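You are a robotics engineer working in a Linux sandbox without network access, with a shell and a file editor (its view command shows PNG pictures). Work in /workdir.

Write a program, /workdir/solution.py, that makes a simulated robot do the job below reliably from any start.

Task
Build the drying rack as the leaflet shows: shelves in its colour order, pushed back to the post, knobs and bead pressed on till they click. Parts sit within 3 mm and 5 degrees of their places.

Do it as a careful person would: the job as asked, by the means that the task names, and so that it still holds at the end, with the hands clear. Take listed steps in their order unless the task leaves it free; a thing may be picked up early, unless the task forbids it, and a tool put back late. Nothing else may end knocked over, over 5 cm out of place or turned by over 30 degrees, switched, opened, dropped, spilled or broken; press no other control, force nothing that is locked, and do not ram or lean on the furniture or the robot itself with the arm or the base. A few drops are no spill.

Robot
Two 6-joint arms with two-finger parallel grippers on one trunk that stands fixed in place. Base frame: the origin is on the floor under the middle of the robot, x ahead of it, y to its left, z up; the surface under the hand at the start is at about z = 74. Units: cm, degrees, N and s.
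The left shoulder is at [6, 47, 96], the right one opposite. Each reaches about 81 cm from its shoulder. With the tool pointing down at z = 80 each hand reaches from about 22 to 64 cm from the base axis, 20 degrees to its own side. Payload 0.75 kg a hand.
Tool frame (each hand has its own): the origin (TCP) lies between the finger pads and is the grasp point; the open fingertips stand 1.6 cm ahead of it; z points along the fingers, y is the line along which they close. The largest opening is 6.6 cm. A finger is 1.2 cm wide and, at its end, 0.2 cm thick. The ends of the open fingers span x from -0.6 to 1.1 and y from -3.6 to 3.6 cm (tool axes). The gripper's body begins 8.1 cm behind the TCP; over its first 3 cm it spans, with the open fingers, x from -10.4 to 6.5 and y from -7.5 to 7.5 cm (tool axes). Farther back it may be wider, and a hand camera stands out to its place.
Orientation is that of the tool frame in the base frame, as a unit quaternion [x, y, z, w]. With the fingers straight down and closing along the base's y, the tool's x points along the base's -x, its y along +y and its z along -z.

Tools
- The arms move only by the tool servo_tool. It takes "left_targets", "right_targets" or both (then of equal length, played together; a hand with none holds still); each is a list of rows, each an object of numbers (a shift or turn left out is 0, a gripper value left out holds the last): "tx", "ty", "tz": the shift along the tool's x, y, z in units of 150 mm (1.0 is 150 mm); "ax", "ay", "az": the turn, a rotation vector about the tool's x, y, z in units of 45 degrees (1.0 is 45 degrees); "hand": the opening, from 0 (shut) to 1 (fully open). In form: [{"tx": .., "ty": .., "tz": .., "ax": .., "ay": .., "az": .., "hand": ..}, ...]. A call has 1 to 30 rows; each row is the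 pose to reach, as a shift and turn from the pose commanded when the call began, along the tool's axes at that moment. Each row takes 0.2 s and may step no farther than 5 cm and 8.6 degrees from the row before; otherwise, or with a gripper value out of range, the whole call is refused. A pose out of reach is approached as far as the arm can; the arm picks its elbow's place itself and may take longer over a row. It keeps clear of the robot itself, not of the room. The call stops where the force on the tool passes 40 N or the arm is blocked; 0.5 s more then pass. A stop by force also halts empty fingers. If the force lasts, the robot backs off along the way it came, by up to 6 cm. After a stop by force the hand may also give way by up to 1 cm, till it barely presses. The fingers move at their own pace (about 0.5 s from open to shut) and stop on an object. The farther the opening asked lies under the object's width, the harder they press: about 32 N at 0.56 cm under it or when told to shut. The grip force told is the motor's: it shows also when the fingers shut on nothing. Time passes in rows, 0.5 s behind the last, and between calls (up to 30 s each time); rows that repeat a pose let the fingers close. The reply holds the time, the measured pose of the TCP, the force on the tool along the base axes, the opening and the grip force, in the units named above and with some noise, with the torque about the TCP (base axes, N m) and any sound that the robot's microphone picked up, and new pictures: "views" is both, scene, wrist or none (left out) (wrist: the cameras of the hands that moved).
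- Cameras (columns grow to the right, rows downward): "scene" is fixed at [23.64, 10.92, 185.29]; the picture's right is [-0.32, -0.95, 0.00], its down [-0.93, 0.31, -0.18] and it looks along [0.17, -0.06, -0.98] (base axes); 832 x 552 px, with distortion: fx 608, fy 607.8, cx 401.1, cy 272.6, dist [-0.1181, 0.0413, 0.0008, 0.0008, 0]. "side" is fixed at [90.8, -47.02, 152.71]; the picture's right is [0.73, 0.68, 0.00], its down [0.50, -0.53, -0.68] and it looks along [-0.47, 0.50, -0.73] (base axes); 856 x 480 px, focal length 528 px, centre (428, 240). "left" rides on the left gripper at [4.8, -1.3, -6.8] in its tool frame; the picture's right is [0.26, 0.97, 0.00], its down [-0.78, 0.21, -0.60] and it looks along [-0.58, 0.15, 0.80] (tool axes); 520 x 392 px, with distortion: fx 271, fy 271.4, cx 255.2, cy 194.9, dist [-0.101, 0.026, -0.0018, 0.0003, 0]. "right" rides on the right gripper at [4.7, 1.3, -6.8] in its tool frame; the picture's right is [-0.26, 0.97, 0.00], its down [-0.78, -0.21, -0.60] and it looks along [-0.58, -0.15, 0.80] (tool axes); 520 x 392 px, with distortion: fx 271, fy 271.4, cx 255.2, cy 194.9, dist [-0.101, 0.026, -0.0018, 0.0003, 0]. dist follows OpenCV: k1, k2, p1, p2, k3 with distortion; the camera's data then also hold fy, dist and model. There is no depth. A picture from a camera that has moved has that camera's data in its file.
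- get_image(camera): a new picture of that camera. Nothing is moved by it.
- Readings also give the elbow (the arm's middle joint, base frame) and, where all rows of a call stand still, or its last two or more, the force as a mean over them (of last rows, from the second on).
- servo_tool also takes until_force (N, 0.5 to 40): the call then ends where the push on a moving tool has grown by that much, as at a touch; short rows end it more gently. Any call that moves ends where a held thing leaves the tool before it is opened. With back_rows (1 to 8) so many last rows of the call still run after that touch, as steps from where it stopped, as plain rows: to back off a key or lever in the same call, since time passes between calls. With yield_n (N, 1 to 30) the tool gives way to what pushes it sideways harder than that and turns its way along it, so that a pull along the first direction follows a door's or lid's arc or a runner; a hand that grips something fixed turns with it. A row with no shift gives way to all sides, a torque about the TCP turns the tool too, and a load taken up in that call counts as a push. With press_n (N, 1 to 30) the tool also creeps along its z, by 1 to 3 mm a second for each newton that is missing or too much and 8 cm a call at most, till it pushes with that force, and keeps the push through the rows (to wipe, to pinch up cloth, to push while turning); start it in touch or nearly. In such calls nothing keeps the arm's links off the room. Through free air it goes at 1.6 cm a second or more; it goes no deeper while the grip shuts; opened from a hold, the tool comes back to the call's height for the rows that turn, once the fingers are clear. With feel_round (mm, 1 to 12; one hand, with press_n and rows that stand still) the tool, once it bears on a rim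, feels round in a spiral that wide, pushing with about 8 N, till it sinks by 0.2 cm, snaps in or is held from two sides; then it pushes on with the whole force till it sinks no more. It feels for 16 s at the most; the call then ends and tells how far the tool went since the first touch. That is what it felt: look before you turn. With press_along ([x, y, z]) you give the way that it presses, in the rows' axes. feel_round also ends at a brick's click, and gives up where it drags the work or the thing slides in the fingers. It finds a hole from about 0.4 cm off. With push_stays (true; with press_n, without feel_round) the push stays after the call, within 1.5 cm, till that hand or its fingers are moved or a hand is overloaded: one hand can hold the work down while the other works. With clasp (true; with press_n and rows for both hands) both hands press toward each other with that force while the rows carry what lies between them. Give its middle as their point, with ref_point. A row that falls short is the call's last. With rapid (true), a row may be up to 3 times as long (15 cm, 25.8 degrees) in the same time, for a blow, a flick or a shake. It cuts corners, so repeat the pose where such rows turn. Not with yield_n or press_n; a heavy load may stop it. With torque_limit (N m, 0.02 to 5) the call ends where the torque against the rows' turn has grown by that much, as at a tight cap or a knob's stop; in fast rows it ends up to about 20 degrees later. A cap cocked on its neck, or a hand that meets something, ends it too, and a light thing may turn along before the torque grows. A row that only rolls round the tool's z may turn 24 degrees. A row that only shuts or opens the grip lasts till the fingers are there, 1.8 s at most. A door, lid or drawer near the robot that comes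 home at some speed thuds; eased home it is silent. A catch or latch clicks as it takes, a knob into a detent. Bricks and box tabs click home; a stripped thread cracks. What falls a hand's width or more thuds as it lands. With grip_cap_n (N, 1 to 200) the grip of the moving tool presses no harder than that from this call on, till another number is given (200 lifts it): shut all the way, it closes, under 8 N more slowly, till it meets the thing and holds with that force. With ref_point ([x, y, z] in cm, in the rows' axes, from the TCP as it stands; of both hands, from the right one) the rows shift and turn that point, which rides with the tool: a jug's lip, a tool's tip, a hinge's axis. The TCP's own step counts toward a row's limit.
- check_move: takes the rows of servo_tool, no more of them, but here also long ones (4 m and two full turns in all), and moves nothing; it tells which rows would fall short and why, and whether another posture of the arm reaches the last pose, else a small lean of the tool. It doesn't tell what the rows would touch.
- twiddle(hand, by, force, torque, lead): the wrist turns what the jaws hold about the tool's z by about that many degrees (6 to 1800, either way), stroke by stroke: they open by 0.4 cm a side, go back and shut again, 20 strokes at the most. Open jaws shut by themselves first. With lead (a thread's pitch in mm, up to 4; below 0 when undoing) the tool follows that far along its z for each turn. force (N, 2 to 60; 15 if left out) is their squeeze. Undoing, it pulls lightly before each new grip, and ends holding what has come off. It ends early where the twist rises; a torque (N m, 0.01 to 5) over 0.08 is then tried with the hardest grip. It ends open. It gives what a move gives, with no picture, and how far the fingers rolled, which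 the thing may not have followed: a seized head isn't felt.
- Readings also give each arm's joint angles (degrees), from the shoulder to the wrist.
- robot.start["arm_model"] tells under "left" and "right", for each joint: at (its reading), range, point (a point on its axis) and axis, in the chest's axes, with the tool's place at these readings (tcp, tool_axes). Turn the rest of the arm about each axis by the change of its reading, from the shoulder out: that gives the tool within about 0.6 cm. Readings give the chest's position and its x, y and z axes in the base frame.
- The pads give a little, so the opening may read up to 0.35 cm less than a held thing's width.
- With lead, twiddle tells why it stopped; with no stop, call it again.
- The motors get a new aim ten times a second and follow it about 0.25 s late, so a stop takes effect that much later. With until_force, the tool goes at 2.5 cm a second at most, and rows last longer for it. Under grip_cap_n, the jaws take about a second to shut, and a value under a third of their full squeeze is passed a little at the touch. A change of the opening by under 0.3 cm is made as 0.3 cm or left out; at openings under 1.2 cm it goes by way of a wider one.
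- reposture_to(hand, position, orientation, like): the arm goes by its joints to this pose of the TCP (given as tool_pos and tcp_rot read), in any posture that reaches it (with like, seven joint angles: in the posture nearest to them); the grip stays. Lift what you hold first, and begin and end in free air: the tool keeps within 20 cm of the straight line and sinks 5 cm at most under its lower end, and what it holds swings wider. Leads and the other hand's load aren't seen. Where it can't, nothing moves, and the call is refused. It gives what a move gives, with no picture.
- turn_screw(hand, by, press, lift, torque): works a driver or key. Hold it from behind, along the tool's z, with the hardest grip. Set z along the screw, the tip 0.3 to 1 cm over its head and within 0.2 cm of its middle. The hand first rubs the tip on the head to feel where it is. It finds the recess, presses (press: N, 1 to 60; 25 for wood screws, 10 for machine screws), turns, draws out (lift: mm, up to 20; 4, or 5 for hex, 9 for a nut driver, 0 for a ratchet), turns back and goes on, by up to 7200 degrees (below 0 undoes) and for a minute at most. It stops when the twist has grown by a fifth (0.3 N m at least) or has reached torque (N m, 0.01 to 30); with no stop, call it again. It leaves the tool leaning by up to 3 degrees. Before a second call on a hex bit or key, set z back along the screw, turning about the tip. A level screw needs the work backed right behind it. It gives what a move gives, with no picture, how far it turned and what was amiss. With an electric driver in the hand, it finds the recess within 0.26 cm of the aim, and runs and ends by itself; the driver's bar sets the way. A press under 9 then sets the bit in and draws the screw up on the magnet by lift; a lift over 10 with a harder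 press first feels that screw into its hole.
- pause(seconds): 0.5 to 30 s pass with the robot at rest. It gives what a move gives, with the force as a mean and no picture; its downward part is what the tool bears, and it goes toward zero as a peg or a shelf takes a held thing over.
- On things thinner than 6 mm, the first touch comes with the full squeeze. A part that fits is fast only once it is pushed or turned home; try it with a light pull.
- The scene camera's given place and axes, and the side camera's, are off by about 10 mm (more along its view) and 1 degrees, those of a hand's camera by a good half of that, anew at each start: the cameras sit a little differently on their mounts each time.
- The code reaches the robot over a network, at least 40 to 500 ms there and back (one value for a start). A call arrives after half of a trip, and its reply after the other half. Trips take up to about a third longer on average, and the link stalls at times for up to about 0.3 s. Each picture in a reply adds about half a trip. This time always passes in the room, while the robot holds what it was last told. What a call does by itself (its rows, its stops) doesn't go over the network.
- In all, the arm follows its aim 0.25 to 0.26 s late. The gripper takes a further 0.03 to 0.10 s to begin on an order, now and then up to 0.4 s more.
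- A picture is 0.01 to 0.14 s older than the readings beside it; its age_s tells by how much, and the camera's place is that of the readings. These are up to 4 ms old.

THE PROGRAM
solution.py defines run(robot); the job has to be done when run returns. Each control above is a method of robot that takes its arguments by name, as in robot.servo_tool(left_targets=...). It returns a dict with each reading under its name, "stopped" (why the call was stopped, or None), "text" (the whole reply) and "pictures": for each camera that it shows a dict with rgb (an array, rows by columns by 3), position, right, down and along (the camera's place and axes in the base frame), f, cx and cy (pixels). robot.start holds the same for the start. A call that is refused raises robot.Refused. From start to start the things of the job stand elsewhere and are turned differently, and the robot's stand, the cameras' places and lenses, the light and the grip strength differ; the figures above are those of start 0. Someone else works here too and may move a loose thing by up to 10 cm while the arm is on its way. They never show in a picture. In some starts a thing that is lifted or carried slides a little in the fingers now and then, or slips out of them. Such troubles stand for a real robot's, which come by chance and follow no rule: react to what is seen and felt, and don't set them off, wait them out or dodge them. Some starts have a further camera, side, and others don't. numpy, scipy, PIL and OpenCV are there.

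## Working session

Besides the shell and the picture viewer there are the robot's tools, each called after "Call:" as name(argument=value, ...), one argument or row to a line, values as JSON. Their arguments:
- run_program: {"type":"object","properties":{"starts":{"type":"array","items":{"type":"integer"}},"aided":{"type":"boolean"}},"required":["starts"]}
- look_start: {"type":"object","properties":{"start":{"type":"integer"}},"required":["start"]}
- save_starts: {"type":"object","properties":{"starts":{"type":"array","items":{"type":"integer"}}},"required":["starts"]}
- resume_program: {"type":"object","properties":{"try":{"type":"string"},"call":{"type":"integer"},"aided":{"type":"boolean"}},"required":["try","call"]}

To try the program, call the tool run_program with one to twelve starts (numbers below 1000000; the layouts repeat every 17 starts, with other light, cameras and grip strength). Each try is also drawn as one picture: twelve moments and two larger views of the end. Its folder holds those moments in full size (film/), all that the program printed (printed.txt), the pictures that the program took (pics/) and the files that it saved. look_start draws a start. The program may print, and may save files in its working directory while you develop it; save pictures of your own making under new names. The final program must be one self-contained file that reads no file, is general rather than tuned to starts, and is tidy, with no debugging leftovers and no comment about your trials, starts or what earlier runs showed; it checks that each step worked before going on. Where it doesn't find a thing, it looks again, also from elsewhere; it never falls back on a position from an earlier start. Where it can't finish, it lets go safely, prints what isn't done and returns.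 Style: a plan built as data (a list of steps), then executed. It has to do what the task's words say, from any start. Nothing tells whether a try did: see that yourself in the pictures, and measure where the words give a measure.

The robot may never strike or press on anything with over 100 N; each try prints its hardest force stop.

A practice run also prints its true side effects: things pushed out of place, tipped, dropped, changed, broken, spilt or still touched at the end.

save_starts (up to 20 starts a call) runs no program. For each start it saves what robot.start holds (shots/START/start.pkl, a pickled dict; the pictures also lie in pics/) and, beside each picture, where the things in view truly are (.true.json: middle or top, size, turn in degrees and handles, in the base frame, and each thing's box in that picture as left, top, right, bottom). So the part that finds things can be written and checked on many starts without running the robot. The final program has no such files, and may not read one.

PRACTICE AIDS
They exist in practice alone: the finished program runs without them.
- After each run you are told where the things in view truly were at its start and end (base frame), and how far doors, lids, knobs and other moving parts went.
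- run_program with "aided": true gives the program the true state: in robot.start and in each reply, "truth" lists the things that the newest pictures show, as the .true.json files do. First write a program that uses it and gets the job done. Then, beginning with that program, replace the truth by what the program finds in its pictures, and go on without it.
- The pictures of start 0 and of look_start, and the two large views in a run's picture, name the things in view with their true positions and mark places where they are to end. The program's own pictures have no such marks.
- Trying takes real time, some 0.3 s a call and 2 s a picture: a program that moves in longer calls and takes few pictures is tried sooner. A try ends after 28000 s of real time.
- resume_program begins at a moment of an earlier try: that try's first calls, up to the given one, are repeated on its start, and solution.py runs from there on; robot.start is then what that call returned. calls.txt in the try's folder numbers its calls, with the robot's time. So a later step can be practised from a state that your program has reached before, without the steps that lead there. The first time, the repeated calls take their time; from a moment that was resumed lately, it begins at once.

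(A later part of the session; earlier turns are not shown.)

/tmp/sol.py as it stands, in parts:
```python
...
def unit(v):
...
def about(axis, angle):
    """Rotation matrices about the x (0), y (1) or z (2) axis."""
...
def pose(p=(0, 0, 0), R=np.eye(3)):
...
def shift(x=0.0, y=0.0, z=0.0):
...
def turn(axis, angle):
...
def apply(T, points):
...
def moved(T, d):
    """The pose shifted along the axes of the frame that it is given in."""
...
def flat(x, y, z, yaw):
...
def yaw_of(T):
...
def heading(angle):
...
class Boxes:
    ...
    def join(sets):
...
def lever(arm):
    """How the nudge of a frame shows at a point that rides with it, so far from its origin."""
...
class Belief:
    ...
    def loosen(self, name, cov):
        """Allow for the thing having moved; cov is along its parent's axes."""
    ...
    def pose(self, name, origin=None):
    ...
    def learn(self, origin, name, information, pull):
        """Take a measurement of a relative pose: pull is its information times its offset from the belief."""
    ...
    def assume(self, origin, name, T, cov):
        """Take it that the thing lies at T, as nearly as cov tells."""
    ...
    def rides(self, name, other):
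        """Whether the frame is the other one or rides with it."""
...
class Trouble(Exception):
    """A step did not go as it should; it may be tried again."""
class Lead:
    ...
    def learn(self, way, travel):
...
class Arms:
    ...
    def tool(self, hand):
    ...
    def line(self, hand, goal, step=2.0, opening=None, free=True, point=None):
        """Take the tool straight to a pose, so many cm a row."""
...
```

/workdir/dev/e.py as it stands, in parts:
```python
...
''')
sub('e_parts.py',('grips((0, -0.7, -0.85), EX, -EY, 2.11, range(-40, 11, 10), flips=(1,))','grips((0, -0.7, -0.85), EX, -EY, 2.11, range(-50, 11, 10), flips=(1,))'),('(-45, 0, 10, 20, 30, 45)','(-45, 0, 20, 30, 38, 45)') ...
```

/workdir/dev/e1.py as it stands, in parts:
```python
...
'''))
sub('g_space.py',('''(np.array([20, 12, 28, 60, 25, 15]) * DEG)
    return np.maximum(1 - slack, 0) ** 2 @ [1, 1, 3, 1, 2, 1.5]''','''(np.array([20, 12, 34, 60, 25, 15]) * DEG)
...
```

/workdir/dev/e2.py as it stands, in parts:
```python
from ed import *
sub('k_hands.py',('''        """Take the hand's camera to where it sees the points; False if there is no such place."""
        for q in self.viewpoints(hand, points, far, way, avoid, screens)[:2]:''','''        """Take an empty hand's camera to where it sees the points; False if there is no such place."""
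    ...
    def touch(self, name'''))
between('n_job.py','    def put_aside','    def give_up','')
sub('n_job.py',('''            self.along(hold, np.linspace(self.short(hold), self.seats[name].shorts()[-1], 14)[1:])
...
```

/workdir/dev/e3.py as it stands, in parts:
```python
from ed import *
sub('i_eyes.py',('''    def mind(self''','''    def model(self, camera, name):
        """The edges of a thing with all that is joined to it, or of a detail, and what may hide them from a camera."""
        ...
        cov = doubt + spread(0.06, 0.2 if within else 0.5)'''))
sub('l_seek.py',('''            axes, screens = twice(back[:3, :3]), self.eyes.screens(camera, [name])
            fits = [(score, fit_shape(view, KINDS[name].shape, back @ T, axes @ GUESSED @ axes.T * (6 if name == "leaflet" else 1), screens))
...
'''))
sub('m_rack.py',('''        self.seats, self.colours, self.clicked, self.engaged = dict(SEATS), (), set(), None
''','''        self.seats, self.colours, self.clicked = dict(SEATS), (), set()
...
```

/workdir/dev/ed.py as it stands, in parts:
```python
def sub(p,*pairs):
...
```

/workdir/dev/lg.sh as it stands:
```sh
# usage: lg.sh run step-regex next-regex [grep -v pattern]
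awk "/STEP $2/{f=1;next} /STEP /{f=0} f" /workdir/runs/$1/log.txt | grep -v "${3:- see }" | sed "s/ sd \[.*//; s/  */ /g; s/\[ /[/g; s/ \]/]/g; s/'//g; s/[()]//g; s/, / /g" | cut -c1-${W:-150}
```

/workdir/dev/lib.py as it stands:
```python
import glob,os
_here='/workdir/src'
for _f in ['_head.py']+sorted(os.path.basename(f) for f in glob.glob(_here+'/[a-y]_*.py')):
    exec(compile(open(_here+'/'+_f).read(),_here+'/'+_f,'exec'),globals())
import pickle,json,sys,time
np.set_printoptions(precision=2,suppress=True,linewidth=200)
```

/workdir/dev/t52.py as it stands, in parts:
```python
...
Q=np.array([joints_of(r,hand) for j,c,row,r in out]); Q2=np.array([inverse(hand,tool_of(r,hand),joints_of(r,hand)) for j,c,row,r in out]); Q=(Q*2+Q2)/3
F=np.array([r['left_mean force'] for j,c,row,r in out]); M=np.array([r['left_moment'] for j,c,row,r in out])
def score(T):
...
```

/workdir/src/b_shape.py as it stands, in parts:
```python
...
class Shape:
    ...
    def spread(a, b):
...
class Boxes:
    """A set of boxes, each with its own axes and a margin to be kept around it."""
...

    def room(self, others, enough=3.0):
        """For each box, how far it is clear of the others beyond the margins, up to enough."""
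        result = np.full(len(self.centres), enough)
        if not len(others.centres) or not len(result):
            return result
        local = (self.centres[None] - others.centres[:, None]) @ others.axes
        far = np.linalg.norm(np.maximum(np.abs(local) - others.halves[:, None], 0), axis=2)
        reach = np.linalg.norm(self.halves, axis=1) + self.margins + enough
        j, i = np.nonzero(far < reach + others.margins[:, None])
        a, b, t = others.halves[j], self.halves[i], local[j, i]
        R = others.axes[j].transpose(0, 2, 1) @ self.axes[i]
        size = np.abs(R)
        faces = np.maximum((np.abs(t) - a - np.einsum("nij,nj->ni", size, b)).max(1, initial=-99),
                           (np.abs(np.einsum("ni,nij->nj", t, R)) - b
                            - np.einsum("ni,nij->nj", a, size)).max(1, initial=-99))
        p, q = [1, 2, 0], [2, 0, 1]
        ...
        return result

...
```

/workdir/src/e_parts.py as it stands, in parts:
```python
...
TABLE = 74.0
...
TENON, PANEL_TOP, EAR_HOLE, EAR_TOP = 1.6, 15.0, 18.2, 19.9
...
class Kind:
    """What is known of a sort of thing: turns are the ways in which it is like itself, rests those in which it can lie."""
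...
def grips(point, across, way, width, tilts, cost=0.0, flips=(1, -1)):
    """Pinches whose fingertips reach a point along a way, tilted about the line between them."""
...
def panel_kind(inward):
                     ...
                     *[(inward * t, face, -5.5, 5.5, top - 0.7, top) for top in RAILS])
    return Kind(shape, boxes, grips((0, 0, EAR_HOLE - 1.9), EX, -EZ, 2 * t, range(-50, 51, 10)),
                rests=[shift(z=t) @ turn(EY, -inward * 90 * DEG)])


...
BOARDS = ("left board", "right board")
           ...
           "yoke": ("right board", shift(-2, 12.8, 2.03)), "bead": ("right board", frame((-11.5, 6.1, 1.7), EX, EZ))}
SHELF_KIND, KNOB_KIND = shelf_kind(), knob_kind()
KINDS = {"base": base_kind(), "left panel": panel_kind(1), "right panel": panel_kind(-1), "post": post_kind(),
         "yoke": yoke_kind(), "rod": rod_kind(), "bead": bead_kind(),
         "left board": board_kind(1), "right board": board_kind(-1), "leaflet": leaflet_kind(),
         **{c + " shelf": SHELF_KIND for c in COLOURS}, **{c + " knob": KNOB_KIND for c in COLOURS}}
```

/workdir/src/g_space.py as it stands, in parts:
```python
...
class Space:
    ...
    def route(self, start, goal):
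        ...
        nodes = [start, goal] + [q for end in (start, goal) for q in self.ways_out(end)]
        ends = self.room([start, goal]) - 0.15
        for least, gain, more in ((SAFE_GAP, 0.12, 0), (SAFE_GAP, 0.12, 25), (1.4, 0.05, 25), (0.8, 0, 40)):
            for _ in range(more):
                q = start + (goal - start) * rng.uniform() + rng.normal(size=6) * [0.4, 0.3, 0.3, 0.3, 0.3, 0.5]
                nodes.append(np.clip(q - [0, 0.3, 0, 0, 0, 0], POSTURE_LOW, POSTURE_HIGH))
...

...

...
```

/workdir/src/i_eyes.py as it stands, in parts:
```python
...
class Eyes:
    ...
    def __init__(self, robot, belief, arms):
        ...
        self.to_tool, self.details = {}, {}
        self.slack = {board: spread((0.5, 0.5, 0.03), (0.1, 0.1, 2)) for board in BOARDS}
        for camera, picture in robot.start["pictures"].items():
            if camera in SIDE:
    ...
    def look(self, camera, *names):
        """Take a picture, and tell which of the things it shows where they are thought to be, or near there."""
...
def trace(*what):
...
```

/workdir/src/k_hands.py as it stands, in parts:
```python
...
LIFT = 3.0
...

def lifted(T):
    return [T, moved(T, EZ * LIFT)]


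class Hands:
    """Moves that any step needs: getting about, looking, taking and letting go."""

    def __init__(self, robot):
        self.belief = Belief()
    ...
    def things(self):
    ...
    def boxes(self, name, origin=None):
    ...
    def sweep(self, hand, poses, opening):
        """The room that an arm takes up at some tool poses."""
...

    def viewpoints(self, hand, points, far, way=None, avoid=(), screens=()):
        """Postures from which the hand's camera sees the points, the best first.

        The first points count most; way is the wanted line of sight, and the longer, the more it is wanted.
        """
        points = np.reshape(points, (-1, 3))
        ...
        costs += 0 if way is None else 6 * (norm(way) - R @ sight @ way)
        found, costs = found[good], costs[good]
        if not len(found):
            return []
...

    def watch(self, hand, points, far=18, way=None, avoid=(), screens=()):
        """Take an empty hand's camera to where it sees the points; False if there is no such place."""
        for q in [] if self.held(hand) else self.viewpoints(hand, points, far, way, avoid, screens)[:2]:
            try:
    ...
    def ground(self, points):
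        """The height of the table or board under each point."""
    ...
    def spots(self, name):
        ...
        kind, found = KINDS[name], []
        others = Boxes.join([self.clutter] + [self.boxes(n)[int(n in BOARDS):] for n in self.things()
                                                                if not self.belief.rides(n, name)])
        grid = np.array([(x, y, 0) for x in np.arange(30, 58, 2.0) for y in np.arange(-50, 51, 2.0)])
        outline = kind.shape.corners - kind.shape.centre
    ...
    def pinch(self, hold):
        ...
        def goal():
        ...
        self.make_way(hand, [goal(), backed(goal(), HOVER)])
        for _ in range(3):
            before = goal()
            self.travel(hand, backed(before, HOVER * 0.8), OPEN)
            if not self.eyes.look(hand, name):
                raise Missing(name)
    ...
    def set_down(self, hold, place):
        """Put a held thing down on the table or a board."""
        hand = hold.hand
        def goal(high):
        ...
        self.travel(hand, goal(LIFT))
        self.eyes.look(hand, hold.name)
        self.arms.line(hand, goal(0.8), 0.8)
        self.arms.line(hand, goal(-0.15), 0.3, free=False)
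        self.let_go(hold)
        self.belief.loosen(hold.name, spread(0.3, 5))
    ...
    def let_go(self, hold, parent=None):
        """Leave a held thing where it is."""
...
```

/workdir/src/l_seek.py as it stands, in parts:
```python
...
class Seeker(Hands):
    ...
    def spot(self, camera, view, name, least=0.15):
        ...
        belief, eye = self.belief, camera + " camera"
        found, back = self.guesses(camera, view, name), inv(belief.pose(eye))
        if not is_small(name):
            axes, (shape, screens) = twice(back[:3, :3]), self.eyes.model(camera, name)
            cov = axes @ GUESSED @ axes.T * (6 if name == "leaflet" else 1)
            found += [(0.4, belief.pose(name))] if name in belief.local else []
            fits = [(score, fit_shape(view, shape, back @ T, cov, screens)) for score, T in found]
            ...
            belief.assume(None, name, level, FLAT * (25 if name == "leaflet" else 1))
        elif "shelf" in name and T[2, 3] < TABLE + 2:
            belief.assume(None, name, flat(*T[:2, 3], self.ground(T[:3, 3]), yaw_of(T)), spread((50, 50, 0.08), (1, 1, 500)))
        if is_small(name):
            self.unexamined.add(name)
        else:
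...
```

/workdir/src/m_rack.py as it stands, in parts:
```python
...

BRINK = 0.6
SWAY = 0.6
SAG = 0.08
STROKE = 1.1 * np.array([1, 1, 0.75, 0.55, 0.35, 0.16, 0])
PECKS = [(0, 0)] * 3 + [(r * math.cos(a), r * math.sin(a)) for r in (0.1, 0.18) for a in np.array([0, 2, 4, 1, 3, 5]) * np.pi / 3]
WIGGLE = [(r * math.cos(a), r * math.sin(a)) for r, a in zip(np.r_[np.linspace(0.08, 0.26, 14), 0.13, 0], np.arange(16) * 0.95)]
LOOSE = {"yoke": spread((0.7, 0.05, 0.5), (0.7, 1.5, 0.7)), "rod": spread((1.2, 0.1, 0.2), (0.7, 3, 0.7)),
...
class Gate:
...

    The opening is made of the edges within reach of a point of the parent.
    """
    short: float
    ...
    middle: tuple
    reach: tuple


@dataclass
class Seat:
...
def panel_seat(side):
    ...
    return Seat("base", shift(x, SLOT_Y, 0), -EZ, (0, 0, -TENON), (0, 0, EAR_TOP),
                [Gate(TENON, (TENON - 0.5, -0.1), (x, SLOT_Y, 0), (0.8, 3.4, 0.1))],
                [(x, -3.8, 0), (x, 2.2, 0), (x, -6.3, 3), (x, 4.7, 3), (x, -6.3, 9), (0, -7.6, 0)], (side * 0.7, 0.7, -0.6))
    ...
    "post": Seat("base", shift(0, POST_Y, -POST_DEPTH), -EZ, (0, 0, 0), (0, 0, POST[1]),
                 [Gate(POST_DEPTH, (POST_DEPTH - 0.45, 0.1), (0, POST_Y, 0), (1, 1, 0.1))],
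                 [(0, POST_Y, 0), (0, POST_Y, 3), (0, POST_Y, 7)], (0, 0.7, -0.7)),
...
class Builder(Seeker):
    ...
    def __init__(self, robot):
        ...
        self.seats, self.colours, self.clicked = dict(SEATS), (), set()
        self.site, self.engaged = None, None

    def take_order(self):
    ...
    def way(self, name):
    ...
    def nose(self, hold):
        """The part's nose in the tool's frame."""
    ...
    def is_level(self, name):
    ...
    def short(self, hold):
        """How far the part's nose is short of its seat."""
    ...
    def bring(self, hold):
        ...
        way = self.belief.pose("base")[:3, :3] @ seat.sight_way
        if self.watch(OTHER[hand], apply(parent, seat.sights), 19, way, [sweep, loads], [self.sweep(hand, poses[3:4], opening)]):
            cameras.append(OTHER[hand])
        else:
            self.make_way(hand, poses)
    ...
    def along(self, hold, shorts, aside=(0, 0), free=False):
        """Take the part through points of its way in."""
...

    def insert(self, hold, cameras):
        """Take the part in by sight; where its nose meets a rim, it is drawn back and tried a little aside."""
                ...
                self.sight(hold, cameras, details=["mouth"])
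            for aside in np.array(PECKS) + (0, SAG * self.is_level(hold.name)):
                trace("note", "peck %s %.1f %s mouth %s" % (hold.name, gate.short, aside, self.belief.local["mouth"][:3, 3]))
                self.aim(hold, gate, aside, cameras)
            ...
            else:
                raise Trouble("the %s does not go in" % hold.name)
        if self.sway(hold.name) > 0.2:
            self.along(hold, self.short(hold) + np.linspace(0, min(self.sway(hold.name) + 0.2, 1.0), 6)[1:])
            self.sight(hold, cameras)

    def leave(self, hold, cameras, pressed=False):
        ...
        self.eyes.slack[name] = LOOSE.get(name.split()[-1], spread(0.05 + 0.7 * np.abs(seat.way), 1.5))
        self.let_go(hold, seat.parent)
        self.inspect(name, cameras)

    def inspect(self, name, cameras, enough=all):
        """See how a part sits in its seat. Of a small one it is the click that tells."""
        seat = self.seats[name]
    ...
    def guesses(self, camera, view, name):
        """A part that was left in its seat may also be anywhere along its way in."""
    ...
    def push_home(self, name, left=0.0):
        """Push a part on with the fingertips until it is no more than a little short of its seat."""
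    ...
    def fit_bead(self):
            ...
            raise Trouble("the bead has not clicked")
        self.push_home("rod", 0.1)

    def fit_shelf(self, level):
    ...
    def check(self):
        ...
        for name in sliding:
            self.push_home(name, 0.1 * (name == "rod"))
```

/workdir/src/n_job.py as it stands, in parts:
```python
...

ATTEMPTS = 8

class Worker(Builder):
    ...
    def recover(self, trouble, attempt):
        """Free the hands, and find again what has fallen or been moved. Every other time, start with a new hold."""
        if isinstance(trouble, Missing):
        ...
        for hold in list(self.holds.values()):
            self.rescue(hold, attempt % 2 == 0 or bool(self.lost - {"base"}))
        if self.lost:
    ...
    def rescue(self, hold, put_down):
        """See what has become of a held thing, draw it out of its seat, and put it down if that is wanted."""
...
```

```bash
cd /workdir/dev; sed -i "s/r\['left_mean force'\]/r.get('left_mean force',r['left_contact_force'])/" t52.py; python t52.py ../runs/038_start58
```

```text
none [3.89 3.33 2.05] [5.19 4.28 2.4 ]
0.05 [(5.42, array([0.04, 0.03, 0.03])), (5.42, array([0.04, 0.02, 0.03])), (5.42, array([0.04, 0.03, 0.03]))] 5.549000757398542
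0.1 [(5.35, array([0.02, 0.05, 0.07])), (5.37, array([0.02, 0.06, 0.07])), (5.38, array([0.02, 0.05, 0.06]))] 5.596639822972488
0.15 [(5.32, array([0.09, 0.12, 0.09])), (5.34, array([0.09, 0.12, 0.06])), (5.35, array([0.09, 0.12, 0.07]))] 5.666822793371446
0.2 [(5.3, array([0.07, 0.1 , 0.02])), (5.33, array([0.07, 0.1 , 0.03])), (5.33, array([0.07, 0.1 , 0.05]))] 5.749371916107816
```

```bash
cd /workdir; cat > dev/t53.py <<'E'
import sys,re,glob
import numpy as np
for part in ('post','left panel','right panel'):
  print(part)
  for f in sorted(glob.glob('/workdir/runs/03[1-6]*/log.txt')+glob.glob('/workdir/runs/027*/log.txt')):
    on=False; rows=[]; pecks=0; ch=''; far=[]
    for l in open(f):
        if ' STEP ' in l: on=l.split('STEP ')[1].strip()==part
        if not on: continue
        if 'choice' in l and not ch: ch=' '.join(l.split()[-7:-2])
        if 'note peck' in l: pecks+=1; rows.append('|')
        m=re.search(r'nose +(-?[\d.]+) \[ *(\S+) +(\S+)',l)
        if m and 'see' not in l: rows.append('%.2f(%.2f,%.2f)'%tuple(map(float,m.groups())))
    if rows: print(f.split('/')[-2],ch,'pecks',pecks,' '.join(rows[:11]).replace('0.','.'))
E
python dev/t53.py | cut -c1-230
```

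```text
post
027_start0 left cost 0.3 grip 5 pecks 1 4.37(-.26,.06) | 1.94(-.05,-.17) 1.65(.11,-.04) 1.11(-.06,-.06) .37(.20,-.03) -.01(-.04,-.03)
027_start15 left cost 2.9 grip 7 pecks 1 4.62(.29,.24) | 2.44(.03,.00) 1.53(.01,.11) 1.59(.04,.01) .23(.06,.06) .27(.06,-.00)
027_start9 left cost 3.1 grip 7 pecks 2 4.72(-.18,.11) | 1.82(-.08,-.17) 2.16(-.10,.11) 1.82(.39,.20) 1.75(-.08,.04) | 2.33(.05,-.01) 1.79(.40,.18) 1.33(-.01,-.11) .19(.19,-.06)
033_start51 left cost 0.3 grip 5 pecks 3 4.55(-.36,.02) | 2.56(.05,.10) 1.81(.19,.18) 1.77(-.08,.26) | 2.57(-.11,.13) 1.78(.19,.20) 1.77(-.08,.23) | 2.49(-.09,.13)
033_start53 left cost 0.5 grip 5 pecks 3 4.14(.12,-.21) | 1.98(-.23,.11) 2.49(-.09,.05) 1.83(.14,.05) 1.86(.07,.35) | 2.70(.08,.14) 1.86(.11,.07) 1.95(.06,.17) |
033_start60 left cost 1.1 grip 5 pecks 1 4.56(.08,-.05) | 2.30(-.16,.00) 1.34(.10,.01) 1.36(-.02,.01) .38(.11,.02) -.03(.11,.08) .05(-.05,.11)
033_start66 left cost 1.1 grip 5 pecks 1 4.54(-.14,.13) | 2.87(.27,-.16) 2.09(1.14,.19)
034_start69 left cost 1.5 grip 5 pecks 2 4.53(-.07,.13) | 2.33(-.12,-.04) 1.64(.60,.26) 1.72(.24,.14) | 2.82(-.03,.24) .81(-.10,.01) .80(-.04,.03) .27(.08,.13) .30(-.04,.06)
034_start71 left cost 0.0 grip 0 pecks 1 4.67(.03,.11) | 2.37(-.12,.02) 1.68(.23,.20) .97(-.41,-.15) .00(-.01,.16) .02(.05,.07)
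034_start73 right cost 4.9 grip 31 pecks 1 5.02(-.30,-.36) | 2.46(.11,-.07) 1.67(-.02,-.19) 1.62(.17,-.19) 1.63(-.04,-.20) 1.60(.12,-.14) .27(-.07,.04) .24(-.02,.01)
034_start78 left cost 4.2 grip 7 pecks 2 3.73(-.09,-.04) | 2.42(.02,-.04) 1.79(.37,-.03) 1.75(-.12,-.21) | 2.37(.03,-.01) 1.47(-.04,-.05) 1.45(-.03,-.06) .30(.04,.06) .27(.02,-.01)
036_start55 left cost 0.6 grip 5 pecks 1 4.56(-.00,.00) | 2.36(-.16,.09) 1.14(-.09,-.07) 1.15(-.11,-.04) .02(-.14,-.09) .04(-.10,-.10)
036_start58 left cost 6.7 grip 7 pecks 15 4.81(-.08,-.17) | 1.85(.04,-.17) 2.11(-.26,.15) 2.38(.11,-.15) 1.96(.30,-.00) 1.97(.22,-.12) | 2.59(.14,.07) 2.02(.35,.06) 3.08(.54,.40)
036_start59 left cost 0.8 grip 5 pecks 1 4.54(.07,-.08) | 2.43(-.00,-.09) 1.42(-.01,.04) 1.41(.04,.01) .13(-.02,.04) .14(.02,.01)
left panel
027_start0 left cost 0.0 grip 11 pecks 2 4.48(.55,.30) | 1.66(-.55,.22) 1.77(-.30,-.15) 2.23(-.03,.17) 1.59(.21,.21) 1.58(-.00,.25) | 2.10(-.06,.32) 2.26(.08,-.05) 1.00(.06,-.02)
027_start15 left cost 0.1 grip 13 pecks 8 4.03(-.41,.01) | 1.78(-.37,.10) 1.87(.13,-.15) 1.49(.12,.43) 1.50(.05,-.25) | 1.82(-.22,-.10) 1.54(.20,.19) 1.60(-.09,-.20) |
027_start9 left cost 0.1 grip 13 pecks 1 3.84(-.43,.35) | 1.65(-.36,.13) 2.02(.10,-.22) 1.53(.30,.23) 1.16(.06,-.02) .03(.04,.16) .04(.06,-.03)
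033_start51 left cost 0.0 grip 11 pecks 1 4.25(-.25,.19) | 1.73(-.42,.08) 2.20(.08,.01) 1.05(-.08,-.03) 1.03(.04,-.08) .03(.00,.03) .02(.03,-.04)
033_start53 left cost 0.0 grip 11 pecks 2 3.21(-.58,.37) | 1.99(-.26,.59) 1.97(-.15,-.12) 1.65(.11,.12) 1.69(-.08,-.09) | 2.27(-.10,.10) 1.53(.29,.01) 1.18(.08,-.10) .11(.12,-.13)
033_start60 left cost 0.1 grip 13 pecks 1 3.72(-.34,.25) | 1.89(-.24,.40) 2.24(.00,-.08) 1.46(.22,.06) .94(-.03,-.14) .02(.16,-.02) .06(.07,-.07)
033_start66 left cost 0.1 grip 13 pecks 1 3.83(-.57,-.07) | 1.80(-.32,.45) 2.28(.02,-.01) 1.47(.15,.09) 1.04(.03,-.03) .04(.16,-.06) .05(.07,.02)
034_start69 left cost 0.1 grip 13 pecks 2 3.88(-.32,.55) | 1.61(-.50,.12) 2.44(.20,.14) 1.49(-.02,.13) 1.58(.19,.16) | 2.55(.24,.25) 2.51(.38,.02) 2.36(.08,.15) 1.25(-.02,.02)
034_start71 left cost 0.0 grip 11 pecks 2 4.06(-.64,.08) | 2.13(-.27,.45) 2.13(-.03,-.04) 1.57(.31,.46) 1.63(-.14,.12) | 2.04(-.02,.07) 1.20(.05,-.10) 1.19(-.00,-.04) -.01(.13,.08)
034_start73 left cost 0.9 grip 16 pecks 1 3.60(.06,-.05) | 1.61(-.59,.00) 1.71(.00,-.24) .79(.04,-.10) .80(.11,-.09) -.00(-.01,.17) .00(.11,-.01)
034_start78 left cost 0.2 grip 15 pecks 1 4.03(-.17,.53) | 1.51(-.39,.08) 2.02(-.11,-.03) 1.18(.01,.06) 1.16(-.06,.03) .02(-.10,.06) .00(-.06,.05)
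036_start55 left cost 0.0 grip 11 pecks 3 4.11(.01,.63) | 1.57(-.52,-.11) 1.92(-.23,-.26) 2.77(.18,.27) 1.53(.19,.05) 1.44(-.19,.06) 1.49(.32,.12) 1.51(.15,-.07) | 2.56(.24,.17)
036_start57 left cost 1.3 grip 19 pecks 30 3.49(-.20,-.44) | 1.89(-.72,-.02) 1.83(.57,-.35) 1.85(-.08,-.13) 1.74(.25,.11) 1.79(.16,-.18) | 2.45(-.06,-.04) 1.82(.07,.41) 1.76(.06,.76)
036_start58 left cost 0.2 grip 15 pecks 1 4.20(-.03,.37) | 1.58(-.64,.30) 1.82(-.30,-.25) 2.21(-.03,-.12) 1.52(.12,.04) 1.31(-.02,-.02) .48(.18,.14) .31(.13,.12) .51(.02,-.02) .09(.02,.01)
036_start59 left cost 0.0 grip 11 pecks 2 3.80(-.59,.23) | 2.34(-.17,.23) 2.14(.10,-.00) 1.54(.09,.35) 1.57(-.19,.12) | 2.26(-.14,.14) 1.14(-.01,-.06) 1.14(-.01,-.02) -.01(.09,-.03)
right panel
027_start0 right cost 0.2 grip 15 pecks 3 3.61(.63,-.13) | 1.77(.18,.06) 1.58(-.16,.41) 1.61(.13,-.11) | 1.93(.26,-.16) 2.09(.09,.05) 1.58(-.22,.36) 1.54(-.04,.12) |
027_start15 right cost 0.1 grip 13 pecks 4 3.80(.58,.43) | 1.70(.32,.08) 1.70(.28,-.22) 1.93(-.09,.02) 1.56(-.14,.22) 1.55(.07,.00) | 2.59(-.13,.26) 2.60(-.09,.20) 1.54(-.13,.15)
027_start9 right cost 0.1 grip 13 pecks 3 3.95(.58,.02) | 2.06(.10,.28) 1.99(-.05,-.00) 1.66(-.18,.14) 1.63(.07,-.10) | 2.28(-.19,.02) 1.62(-.20,.35) 1.66(.15,.06) |
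033_start51 right cost 0.1 grip 13 pecks 2 3.56(.49,-.20) | 1.56(.32,-.19) 1.71(.19,-.03) 1.57(-.05,.21) 1.54(.12,.06) | 2.21(-.10,-.18) 1.23(-.02,.05) 1.23(-.02,.04) -.07(.02,.20)
033_start53 right cost 0.2 grip 15 pecks 2 3.26(.31,-.17) | 1.85(.14,-.13) 1.83(-.22,.34) 1.80(-.24,.36) 1.66(.21,-.09) | 2.24(.01,-.12) 1.56(-.19,.34) 1.19(.02,-.09) .11(-.05,-.11)
033_start60 right cost 0.1 grip 13 pecks 1 3.89(.46,.02) | 1.60(.41,.12) 1.85(.09,-.11) 1.22(-.03,-.03) 1.21(-.01,-.01) .21(-.12,.03) .19(-.08,.07) .03(-.04,-.01)
033_start66 right cost 0.1 grip 13 pecks 1 3.93(.52,.16) | 1.68(.42,.06) 1.62(.11,-.18) 2.18(-.13,-.01) 1.42(-.13,.16) 1.19(.04,.01) .56(-.14,.22) .36(-.11,.14) .43(-.00,.03) .06(-.08,.17)
034_start69 right cost 0.5 grip 17 pecks 1 3.80(.42,.33) | 1.87(.10,-.07) 1.48(-.06,.45) 1.11(-.03,-.04) .09(-.07,.11) .04(-.04,-.02)
034_start71 right cost 2.4 grip 20 pecks 1 3.60(.15,-.34) | 1.84(.05,-.23) 1.64(.14,.36) 1.12(-.03,-.15) .02(.04,.02) .01(-.05,-.07)
034_start73 right cost 0.0 grip 11 pecks 1 4.54(.86,-.09) | 1.76(.36,-.09) 2.00(.12,.18) 1.10(.00,.08) 1.15(-.04,.01) .21(-.09,.12) .09(-.16,.15) .05(-.01,.12)
034_start78 right cost 0.2 grip 15 pecks 7 3.63(.49,.07) | 1.90(.59,.13) 1.64(.12,-.29) 1.77(.11,.02) 1.63(-.20,.48) 1.55(.07,-.26) | 1.93(.03,.09) 1.57(-.16,.29) 1.53(.05,-.01)
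036_start55 right cost 0.5 grip 16 pecks 2 3.72(.35,-.11) | 2.02(.17,.14) 1.56(-.05,.31) 1.54(.05,.15) | 2.35(.18,.17) 1.56(.01,.18) 1.01(.04,-.05) .15(-.12,.11) .13(-.06,-.06)
036_start57 right cost 0.1 grip 11 pecks 30 3.19(1.17,1.04) | 2.09(.04,.17) 1.58(-.29,.53) 1.63(.12,.18) | 2.20(-.04,.04) 1.56(-.21,.47) 1.58(.04,.12) | 2.13(.10,.01)
036_start58 right cost 0.4 grip 15 pecks 2 4.03(.28,-.04) | 1.69(.34,.09) 1.83(.21,-.10) 1.59(-.25,.35) 1.60(.26,-.10) | 2.04(.10,-.18) 1.12(.07,.07) 1.11(-.03,-.09) .02(-.04,.01)
036_start59 right cost 0.6 grip 16 pecks 1 3.96(.41,-.17) | 2.01(.09,.22) 1.13(.04,-.03) 1.13(.02,-.07) .01(-.02,.01) -.02(-.03,-.03)
```

```bash
cd /workdir; rm -rf src_bak_036; cp -r src src_bak_036; cd dev; cat > p1.py <<'E'
from ed import *
sub('i_eyes.py',
("""        self.slack = {board: spread((0.5, 0.5, 0.03), (0.1, 0.1, 2)) for board in BOARDS}
""","""        self.slack = {"base": spread((0.7, 0.7, 0.01), (0.05, 0.05, 7)),
                      **{board: spread((0.5, 0.5, 0.03), (0.1, 0.1, 2)) for board in BOARDS}}
"""))
sub('e_parts.py',
("""    return Kind(shape, boxes, grips((0, 0, EAR_HOLE - 1.9), EX, -EZ, 2 * t, range(-50, 51, 10)),
                rests=[shift(z=t) @ turn(EY, -inward * 90 * DEG)])
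""","""    pinches = grips((0, 0, EAR_HOLE - 1.9), EX, -EZ, 2 * t, range(-50, 51, 10))
    for grip in pinches:
        foot_in_view = -0.1 < grip.tool[2, 0] < 0.4
        grip.cost += 0.0 if foot_in_view else 0.8
    return Kind(shape, boxes, pinches, rests=[shift(z=t) @ turn(EY, -inward * 90 * DEG)])
"""),
("""SHELF_KIND, KNOB_KIND =""","""SOCKETS = {"left panel": TENON, "right panel": TENON, "post": 1.4}
SHELF_KIND, KNOB_KIND ="""))
sub('g_space.py',
("""        ends = self.room([start, goal]) - 0.15
""","""        ends = self.room([start, goal]) - 0.15
        if ends[1] < -0.6:
            return None
"""))
sub('k_hands.py',
("""def lifted(T):
    return [T, moved(T, EZ * LIFT)]
""","""def lifted(T):
    return [T, moved(T, EZ * LIFT)]


def pecks(radius):
    \"\"\"Where to try an opening: at its middle, then round about.\"\"\"
    return np.array([(0, 0)] * 2 + [radius * heading(k * 0.8 * np.pi + 9 * radius)[:2] for k in range(5)])
"""),
("""    def viewpoints(self, hand, points, far, way=None, avoid=(), screens=()):
        \"\"\"Postures from which the hand's camera sees the points, the best first.

        The first points count most; way is the wanted line of sight, and the longer, the more it is wanted.
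        \"\"\"""","""    def viewpoints(self, hand, points, far, way=None, avoid=(), screens=(), shun=()):
        \"\"\"Postures from which the hand's camera sees the points, the best first.

        The first points count most; way is the wanted line of sight, and the longer, the more it is wanted.
        The camera is rather not near the places in shun.
        \"\"\""""),
("""        found, costs = found[good], costs[good]
""","""        costs += sum(3 * np.exp(-np.sum((R @ sight - unit(middle - place)) ** 2, 1) / 0.2) for place in shun)
        found, costs = found[good], costs[good]
"""),
("""    def watch(self, hand, points, far=18, way=None, avoid=(), screens=()):""","""    def watch(self, hand, *wishes):"""),
("""self.viewpoints(hand, points, far, way, avoid, screens)[:2]""","""self.viewpoints(hand, *wishes)[:2]"""),
("""Take an empty hand's camera to where it sees the points; False if there is no such place.""","""Take an empty hand's camera to one of its viewpoints; False if there is no such place."""),
("""        others = Boxes.join([self.clutter] + [self.boxes(n)[int(n in BOARDS):] for n in self.things()
                                                                if not self.belief.rides(n, name)])
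""","""        others = Boxes.join([self.clutter] + [self.boxes(n)[int(n in BOARDS):].columns(1.2 * self.belief.rides(n, "base"))
                                              for n in self.things() if not self.belief.rides(n, name)])
"""),
("""        self.eyes.look(hand, hold.name)
        self.arms.line(hand, goal(0.8), 0.8)
        self.arms.line(hand, goal(-0.15), 0.3, free=False)
""","""        socket = SOCKETS.get(hold.name, 0.0) * (place[2, 2] > 0.9)
        for aside in np.r_[pecks(0.15), pecks(0.3)]:
            self.eyes.look(hand, hold.name)
            self.arms.line(hand, moved(goal(socket + 0.8), [*aside, 0]), 0.8)
            self.arms.line(hand, moved(goal(max(socket - 0.6, -0.15)), [*aside, 0]), 0.3, free=False)
            if not socket or self.arms.tool(hand)[2, 3] < goal(socket - 0.3)[2, 3]:
                break
            self.arms.line(hand, goal(LIFT), 0.8, free=False)
        if socket:
            self.arms.line(hand, moved(self.arms.tool(hand), EZ * (goal(0) - self.arms.tool(hand))[2, 3]), 0.3, free=False)
"""),
("""Put a held thing down on the table or a board.""","""Put a held thing down on the table or a board, or into its socket."""))
sub('b_shape.py',
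("""    def room(self, others, enough=3.0):""","""    def columns(self, margin):
        \"\"\"Upright boxes that cover these and all that is under them, with a margin.\"\"\"
        level = np.abs(self.axes[:, 2]).argmin(1)
        first = self.axes[np.arange(len(level)), :, level]
        axes = about(2, np.arctan2(first[:, 1], first[:, 0]))
        halves = np.einsum("nij,nj->ni", np.abs(axes.transpose(0, 2, 1) @ self.axes), self.halves)
        return Boxes(self.centres - EZ * 15, axes, halves + EZ * 15, self.margins + margin)

    def room(self, others, enough=3.0):"""))
sub('l_seek.py',
("""        found, back = self.guesses(camera, view, name), inv(belief.pose(eye))
""","""        found, back, known = self.guesses(camera, view, name), inv(belief.pose(eye)), name in belief.local
"""),
("""[(0.4, belief.pose(name))] if name in belief.local else []""","""[(0.4, belief.pose(name))] if known else []"""),
("""        elif "shelf" in name and T[2, 3] < TABLE + 2:
            belief.assume(None, name, flat(*T[:2, 3], self.ground(T[:3, 3]), yaw_of(T)), spread((50, 50, 0.08), (1, 1, 500)))
""","""        elif "shelf" in name and T[2, 3] < TABLE + 2:
            level = flat(*T[:2, 3], self.ground(T[:3, 3]), yaw_of(T))
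            belief.assume(None, name, level, spread((50, 50, 0.08), (1, 1, 500)) * (36 if known else 1))
"""))
sub('m_rack.py',
("""BRINK = 0.6
""",""),
("""PECKS = [(0, 0)] * 3 + [(r * math.cos(a), r * math.sin(a)) for r in (0.1, 0.18) for a in np.array([0, 2, 4, 1, 3, 5]) * np.pi / 3]
""","""PECK_RADII = (0.1, 0.17, 0.27, 0.12, 0.38)
"""),
("""    The opening is made of the edges within reach of a point of the parent.
""","""    The opening is made of the edges within reach of a point of the parent. A firm rim does not give way.
"""),
("""    reach: tuple

""","""    reach: tuple
    firm: bool = False

"""),
("(0.8, 3.4, 0.1))]","(0.8, 3.4, 0.1), True)]"),("(1, 1, 0.1))]","(1, 1, 0.1), True)]"),
("""        self.site, self.engaged = None, None
""","""        self.site, self.engaged, self.misses = None, None, {name: [] for name in KINDS}
"""),
("""        if self.watch(OTHER[hand], apply(parent, seat.sights), 19, way, [sweep, loads], [self.sweep(hand, poses[3:4], opening)]):
""","""        if self.watch(OTHER[hand], apply(parent, seat.sights), 19, way, [sweep, loads],
                      [self.sweep(hand, poses[3:4], opening)], self.misses[name][-2:]):
"""),
("""        for _ in range(3):
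            back = np.arange(self.short(hold), gate.short + BRINK + STROKE[0], 0.7)[1:]
            self.along(hold, np.r_[back, gate.short + BRINK + STROKE], aside, free=True)
""","""        brink = gate.short + (0.6 if self.is_level(hold.name) else 1.0)
        for _ in range(3):
            self.along(hold, np.r_[np.arange(self.short(hold), brink + STROKE[0], 0.7)[1:], brink + STROKE], aside, free=True)
"""),
("""            for aside in np.array(PECKS) + (0, SAG * self.is_level(hold.name)):
""","""            misses = self.misses[hold.name]
            for aside in pecks(PECK_RADII[len(misses) % len(PECK_RADII)]) + (0, SAG * self.is_level(hold.name)):
"""),
("""                    break
            else:
                raise Trouble("the %s does not go in" % hold.name)
""","""                    break
                if gate.firm:
                    self.feel_rim(hold, gate, cameras[-1])
            else:
                misses.append(self.belief.pose(cameras[-1] + " camera")[:3, 3])
                raise Trouble("the %s does not go in" % hold.name)
"""),
("""    def insert(self, hold, cameras):""","""    def feel_rim(self, hold, gate, camera):
        \"\"\"A nose that is held up by a rim tells how high the rim is, which a camera cannot tell from how far it is.\"\"\"
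        belief, seat = self.belief, self.seats[hold.name]
        error = self.short(hold) - gate.short
        if 0.08 < abs(error) < 0.45:
            sight = unit(belief.pose(camera + " camera", seat.parent)[:3, 3] - gate.middle)
            belief.loosen("mouth", np.pad(np.outer(sight, sight) + 0.3 * np.outer(seat.way, seat.way), (0, 3)) * error ** 2)
            row = seat.way @ lever(belief.pose(hold.hand, "mouth")[:3, :3] @ self.nose(hold)
                                   + (belief.pose(hold.hand, "mouth") - belief.pose("nose", "mouth"))[:3, 3])[:3]
            belief.learn("mouth", "nose", np.outer(row, row) / 0.06 ** 2, row * error / 0.06 ** 2)
            trace("note", "rim %.2f -> %.2f" % (error, self.short(hold) - gate.short))

    def insert(self, hold, cameras):"""),
("""        self.let_go(hold, seat.parent)
        self.inspect(name, cameras)
""","""        self.let_go(hold, seat.parent)
        belief.loosen(name, spread(0.15, 0.5))
        belief.assume(seat.parent, name, seat.pose, self.eyes.slack[name] + spread(5 * np.abs(seat.way), 0))
        self.inspect(name, cameras)
"""),
("""        self.push_home("rod", 0.1)
""","""        self.push_home("rod")
"""),
("""            self.push_home(name, 0.1 * (name == "rod"))""","""            self.push_home(name)"""))
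sub('n_job.py',
("ATTEMPTS = 8","ATTEMPTS = 10"),
("Every other time, start with a new hold.","Every third time, start with a new hold."),
("""            self.rescue(hold, attempt % 2 == 0 or bool(self.lost - {"base"}))""","""            self.rescue(hold, hold.name not in SOCKETS and (attempt % 3 == 0 or bool(self.lost - {"base"})))"""))
E
python p1.py; python - <<'E'
from lib import *
for i,g in enumerate(KINDS['left panel'].grips): print(i,round(g.tool[2,0],2),round(g.cost,2),end='; ')
E
grep -n "self.watch(" ../src/*.py
```

```text
0 -0.77 2.03; 1 0.77 2.03; 2 -0.64 1.59; 3 0.64 1.59; 4 -0.5 1.24; 5 0.5 1.24; 6 -0.34 1.0; 7 0.34 0.2; 8 -0.17 0.85; 9 0.17 0.05; 10 0.0 0.0; 11 0.0 0.0; 12 0.17 0.05; 13 -0.17 0.85; 14 0.34 0.2; 15 -0.34 1.0; 16 0.5 1.24; 17 -0.5 1.24; 18 0.64 1.59; 19 -0.64 1.59; 20 0.77 2.03; 21 -0.77 2.03; ../src/l_seek.py:29:            if self.watch(hand, points, far, way):
../src/l_seek.py:127:            if self.watch(hand, apply(belief.pose("base"), KINDS["base"].shape.corners[::3]), 26):
../src/l_seek.py:154:                self.watch(camera, apply(T, ICONS), 32, -T[:3, 2])
../src/m_rack.py:331:        if self.watch(OTHER[hand], apply(parent, seat.sights), 19, way, [sweep, loads],
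../src/m_rack.py:632:            if self.watch(hand, apply(base, sights), 22, base[:3, :3] @ (side, 0.7, -0.5)):
```

```bash
cd /workdir/dev; cat t13.py; echo ------; cat t13b.py; echo -----; cat fake.py | head -80; cat fk.sh
```

```text
from fake import *
import re
os.makedirs('/tmp/fk',exist_ok=True); os.chdir('/tmp/fk')
for layout in map(int,sys.argv[1:]):
    t0=time.time(); b=make(layout)
    if 'red knob' not in b.belief.local: b.belief.put('red knob',flat(30,-55,74.9,0),spread(.1,1))
    for i,c in enumerate(COLOURS): b.seats[c+' shelf']=shelf_seat(i); b.seats[c+' knob']=knob_seat(c)
    def press(name,points,most,course=None):
        if name in b.holds: b.along(b.holds[name],[0.2,0])
        if most==30 or name not in ('bead','red knob','blue knob'): b.arms.clicks+=1
    b.press=press
    steps(b,PLAN[2:]); L=open('log.txt').read().split('\n')
    N=[l[l.index('note')+5:] for l in L if 'note' in l]
    B=b.belief.pose('base')
    print(layout,'%.0fs'%(time.time()-t0),'site %.0f %.0f %.0f'%(*B[:2,3],yaw_of(B)/DEG+90),[n[5:] for n in N if n.startswith('site cost')],[re.sub(r' grip \d+| stops 2|choice |cost ','',n) for n in N if n.startswith('choice') and (float(n.split('cost ')[1].split()[0])>2 or 'stops 2' not in n)],[l[12:] for l in L if 'TROUBLE' in l or 'Error' in l][:2],[l for l in L if 'FAKE' in l][:1],flush=True)
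------
from fake import *
import re
os.makedirs('/tmp/fk2',exist_ok=True); os.chdir('/tmp/fk2')
for layout in map(int,sys.argv[1:]):
    t0=time.time(); b=make(layout)
    if 'red knob' not in b.belief.local: b.belief.put('red knob',flat(30,-55,74.9,0),spread(.1,1))
    for i,c in enumerate(COLOURS): b.seats[c+' shelf']=shelf_seat(i); b.seats[c+' knob']=knob_seat(c)
    def press(name,points,most,course=None):
        if name in b.holds: b.along(b.holds[name],[0.2,0])
        if most==30 or name not in ('bead','red knob','blue knob'): b.arms.clicks+=1
    b.press=press
    steps(b,PLAN[2:]); L=open('log.txt').read().split('\n')
    N=[l[l.index('note')+5:] for l in L if 'note' in l]
    B=b.belief.pose('base')
    print(layout,'%.0fs'%(time.time()-t0),'site %.0f %.0f %.0f'%(*B[:2,3],yaw_of(B)/DEG+90),[n[5:] for n in N if n.startswith('site cost')],[re.sub(r' grip \d+| stops 2|choice |cost ','',n) for n in N if n.startswith('choice') and (float(n.split('cost ')[1].split()[0])>2 or 'stops 2' not in n)],[l[12:] for l in L if 'TROUBLE' in l or 'Error' in l][:2],[l for l in L if 'FAKE' in l][:1],flush=True)
-----
"""A kinematic stand-in for the robot, to try the planning."""
import devrun
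from devrun import *
class Fake:
    class Refused(Exception): pass
    def __init__(s,layout):
        s.start=pickle.load(open(f'/workdir/shots/{layout}/start.pkl','rb')); s.t=0; s.b=None
        s.q={h:inverse(h,tool_of(s.start,h),joints_of(s.start,h)) for h in SIDE}; s.cmd={h:forward(h,s.q[h]) for h in SIDE}; s.w={h:6.6 for h in SIDE}; s.width=None
    def reply(s):
        r={'time':s.t,'stopped':None,'pictures':{}}
        for h in SIDE:
            T=forward(h,s.q[h]); a=s.q[h]/DEG; g=-SIDE[h]
            r.update({h+'_tool_pos':T[:3,3],h+'_tcp_rot':Rotation.from_matrix(T[:3,:3]).as_quat(),h+'_joint angles':[g*a[0],a[1],0,a[2],g*a[3],a[4],g*a[5]],h+'_grip_width':s.w[h],h+'_gripper_force':0,h+'_contact_force':[0,0,0]})
        return r
    def servo_tool(s,rapid=False,**kw):
        for h in SIDE:
            rows=kw.get(h+'_targets')
            if not rows: continue
            assert len(rows)<=30; C=s.cmd[h]; last=C
            for r in rows:
                T=C@pose(np.array([r.get(k,0) for k in('tx','ty','tz')])*15,rot(np.array([r.get(k,0) for k in('ax','ay','az')])*45*DEG))
                cm,an=gap(last,T); assert cm<(15 if rapid else 5) and an<(25.8 if rapid else 8.6)*DEG,(cm,an/DEG); last=T
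                qc=inverse(h,T,s.q[h])
                if qc is None: log('FAKE out of reach',h); continue
                s.q[h]=np.clip(s.q[h],qc-PLAY,qc+PLAY)
                if 'hand' in r: s.w[h]=r['hand']*6.6 if r['hand']>0 else s.width
            s.cmd[h]=last; n=len(rows)
        s.t+=0.2*n+0.75; return s.reply()
    def get_image(s,camera): s.t+=0.4; return s.reply()
def make(layout):
    F=Fake(layout); R=begin(F); lib.find_mount=lambda h,s:(CAMERA_MOUNT[h],1)
    b=Worker(R); init_from_truth(b,layout); b.fixed=[FURNITURE]; b.examine=lambda n:None; b.read_leaflet=lambda:COLOURS; b.take_order()
    def look(cam,*names): R.get_image(camera=cam); return set(names)
    b.eyes.look=look; take=b.pinch
    def t(hold): F.width=hold.grip.width; return take(hold)
    b.pinch=t; devrun.save=lambda *a:None
    return b
cd /workdir/dev; S=${1:-t13}; sed 's#/tmp/fk#/tmp/fk2#g' $S.py > /workdir/dev/_b.py; python $S.py 0 1 2 3 4 5 6 7 8 > /tmp/a.txt 2>&1 & python _b.py 9 10 11 12 13 14 15 16 > /tmp/b.txt 2>&1; wait; cat /tmp/a.txt /tmp/b.txt | sed "s/'//g; s/ shelf//g; s/ panel//g; s/left/L/g; s/right/R/g"
```

```bash
cd /workdir; W=150 bash dev/lg.sh 036_start55 "yoke" | head -24; W=170 bash dev/lg.sh 036_start55 "green shelf" XXX | grep -B8 -A3 TROUBLE
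```

```text
 158 321.9 note choice yoke right cost 5.3 grip 53 stops 2
 166 341.6 miss take [-0.01 0.11 -0.11]
 167 343.5 note grip yoke 5.10 for 5.20 force 26.9
 174 355.6 TROUBLE out of the right arms reach
 185 369.2 note choice yoke right cost 0.9 grip 25 stops 3
 190 382.7 miss take [-0.21 0.14 0.06]
 192 385.6 note grip yoke 5.10 for 5.20 force 26.8
 207 411.0 note choice yoke left cost 1.0 grip 23 stops 2
 213 425.2 miss take [0.01 0.08 -0.08]
 214 427.0 note grip yoke 5.10 for 5.20 force 26.9
 223 445.9 nose 7.41 [-0.17 0.15 0.] [-0.56 0.03 0.06] [-7.8 7.7 -3.9] lean 0.00
 223 445.9 note peck yoke 4.9 [0. 0.] mouth [-0.03 0.04 0.01]
 226 450.4 nose 5.01 [-0.06 -0.16 -0.] [-0.17 0.01 -0.23] [3.8 -2.9 2.8] lean 0.00
 227 454.1 nose 4.63 [0.07 -0. -0.] [-0.09 0.18 -0.23] [-3.5 4.1 -0.1] lean 0.00
 228 456.6 nose 4.45 [0.07 0.04 0.] [-0.01 0.08 -0.26] [2.0 -2.7 2.8] lean 0.00
 230 456.6 nose 4.53 [0.08 -0.01 -0.] [-0.02 0.13 -0.03] [2.0 -2.7 2.8] lean 0.00
 231 460.7 nose 3.84 [0.15 0.05 -0.] [0. -0.37 0.07] [0.2 -1.2 3.5] lean 0.00
 232 463.2 nose 3.32 [0.09 -0.02 -0.] [-0.1 -0.19 -0.07] [1.0 -1.7 2.1] lean 0.00
 234 463.2 nose 3.35 [0.07 -0.02 -0.] [0. -0.09 -0.07] [1.0 -1.7 2.1] lean 0.00
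 235 467.5 nose 0.47 [0.08 0.02 -0.] [0.07 -0.25 -0.01] [0.7 -0.4 3.3] lean 0.00
 236 469.6 nose 0.16 [0.09 0.02 -0.] [-0.08 -0.05 0.04] [-2.0 1.8 1.3] lean 0.00
 238 469.6 nose 0.21 [0.08 0.02 -0.] [-0.03 -0.11 -0.05] [-2.0 1.8 1.3] lean 0.00
 242 474.7 seat yoke [0.06 0.06 0.07 0.47 0.17 -0.08]
 527 944.0 note choice green shelf right cost 2.3 grip 15 stops 2
 529 949.1 see right green shelf sup 0.76 n 802 far 19 sur 32 [0.35 0.6 -0.17 -1.74 1.61 1.27]
 535 958.3 miss take [-0.1 -0.14 -0.03]
 537 960.9 note grip green shelf 3.30 for 3.38 force 26.5
 539 962.9 see right green shelf sup 0.66 n 521 far 15 sur 1 [0.02 0.01 -0.15 -0.04 0.41 0.16]
 542 974.3 see right base sup 0.38 n 290 far 31 sur 1 [0.03 0.07 -0.01 0.02 0.11 -0.04]
 542 974.3 see right green shelf sup 0.62 n 512 far 15 sur 1 [-0.02 -0.02 -0.08 0.17 -0.03 -0.06]
 542 974.3 nose 14.69 [0.19 0. 4.38] [-0.26 -2.21 0.03] [-2.4 -8.1 1.0] lean 0.00
 542 974.3 TROUBLE the base is not where it was
 545 977.4 see right green shelf sup 0.61 n 514 far 15 sur 0 [-0.01 -0.01 -0.09 0.09 0.03 -0.06]
 547 982.0 see scene base sup 0.55 n 547 far 114 sur 3 [0.01 -0.02 0.05 0.41 -0.51 -0.26]
 547 982.0 see scene left board sup 0.83 n 292 far 127 sur 2 [0.11 0.05 -0. 0.01 0.16 0.07]
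```

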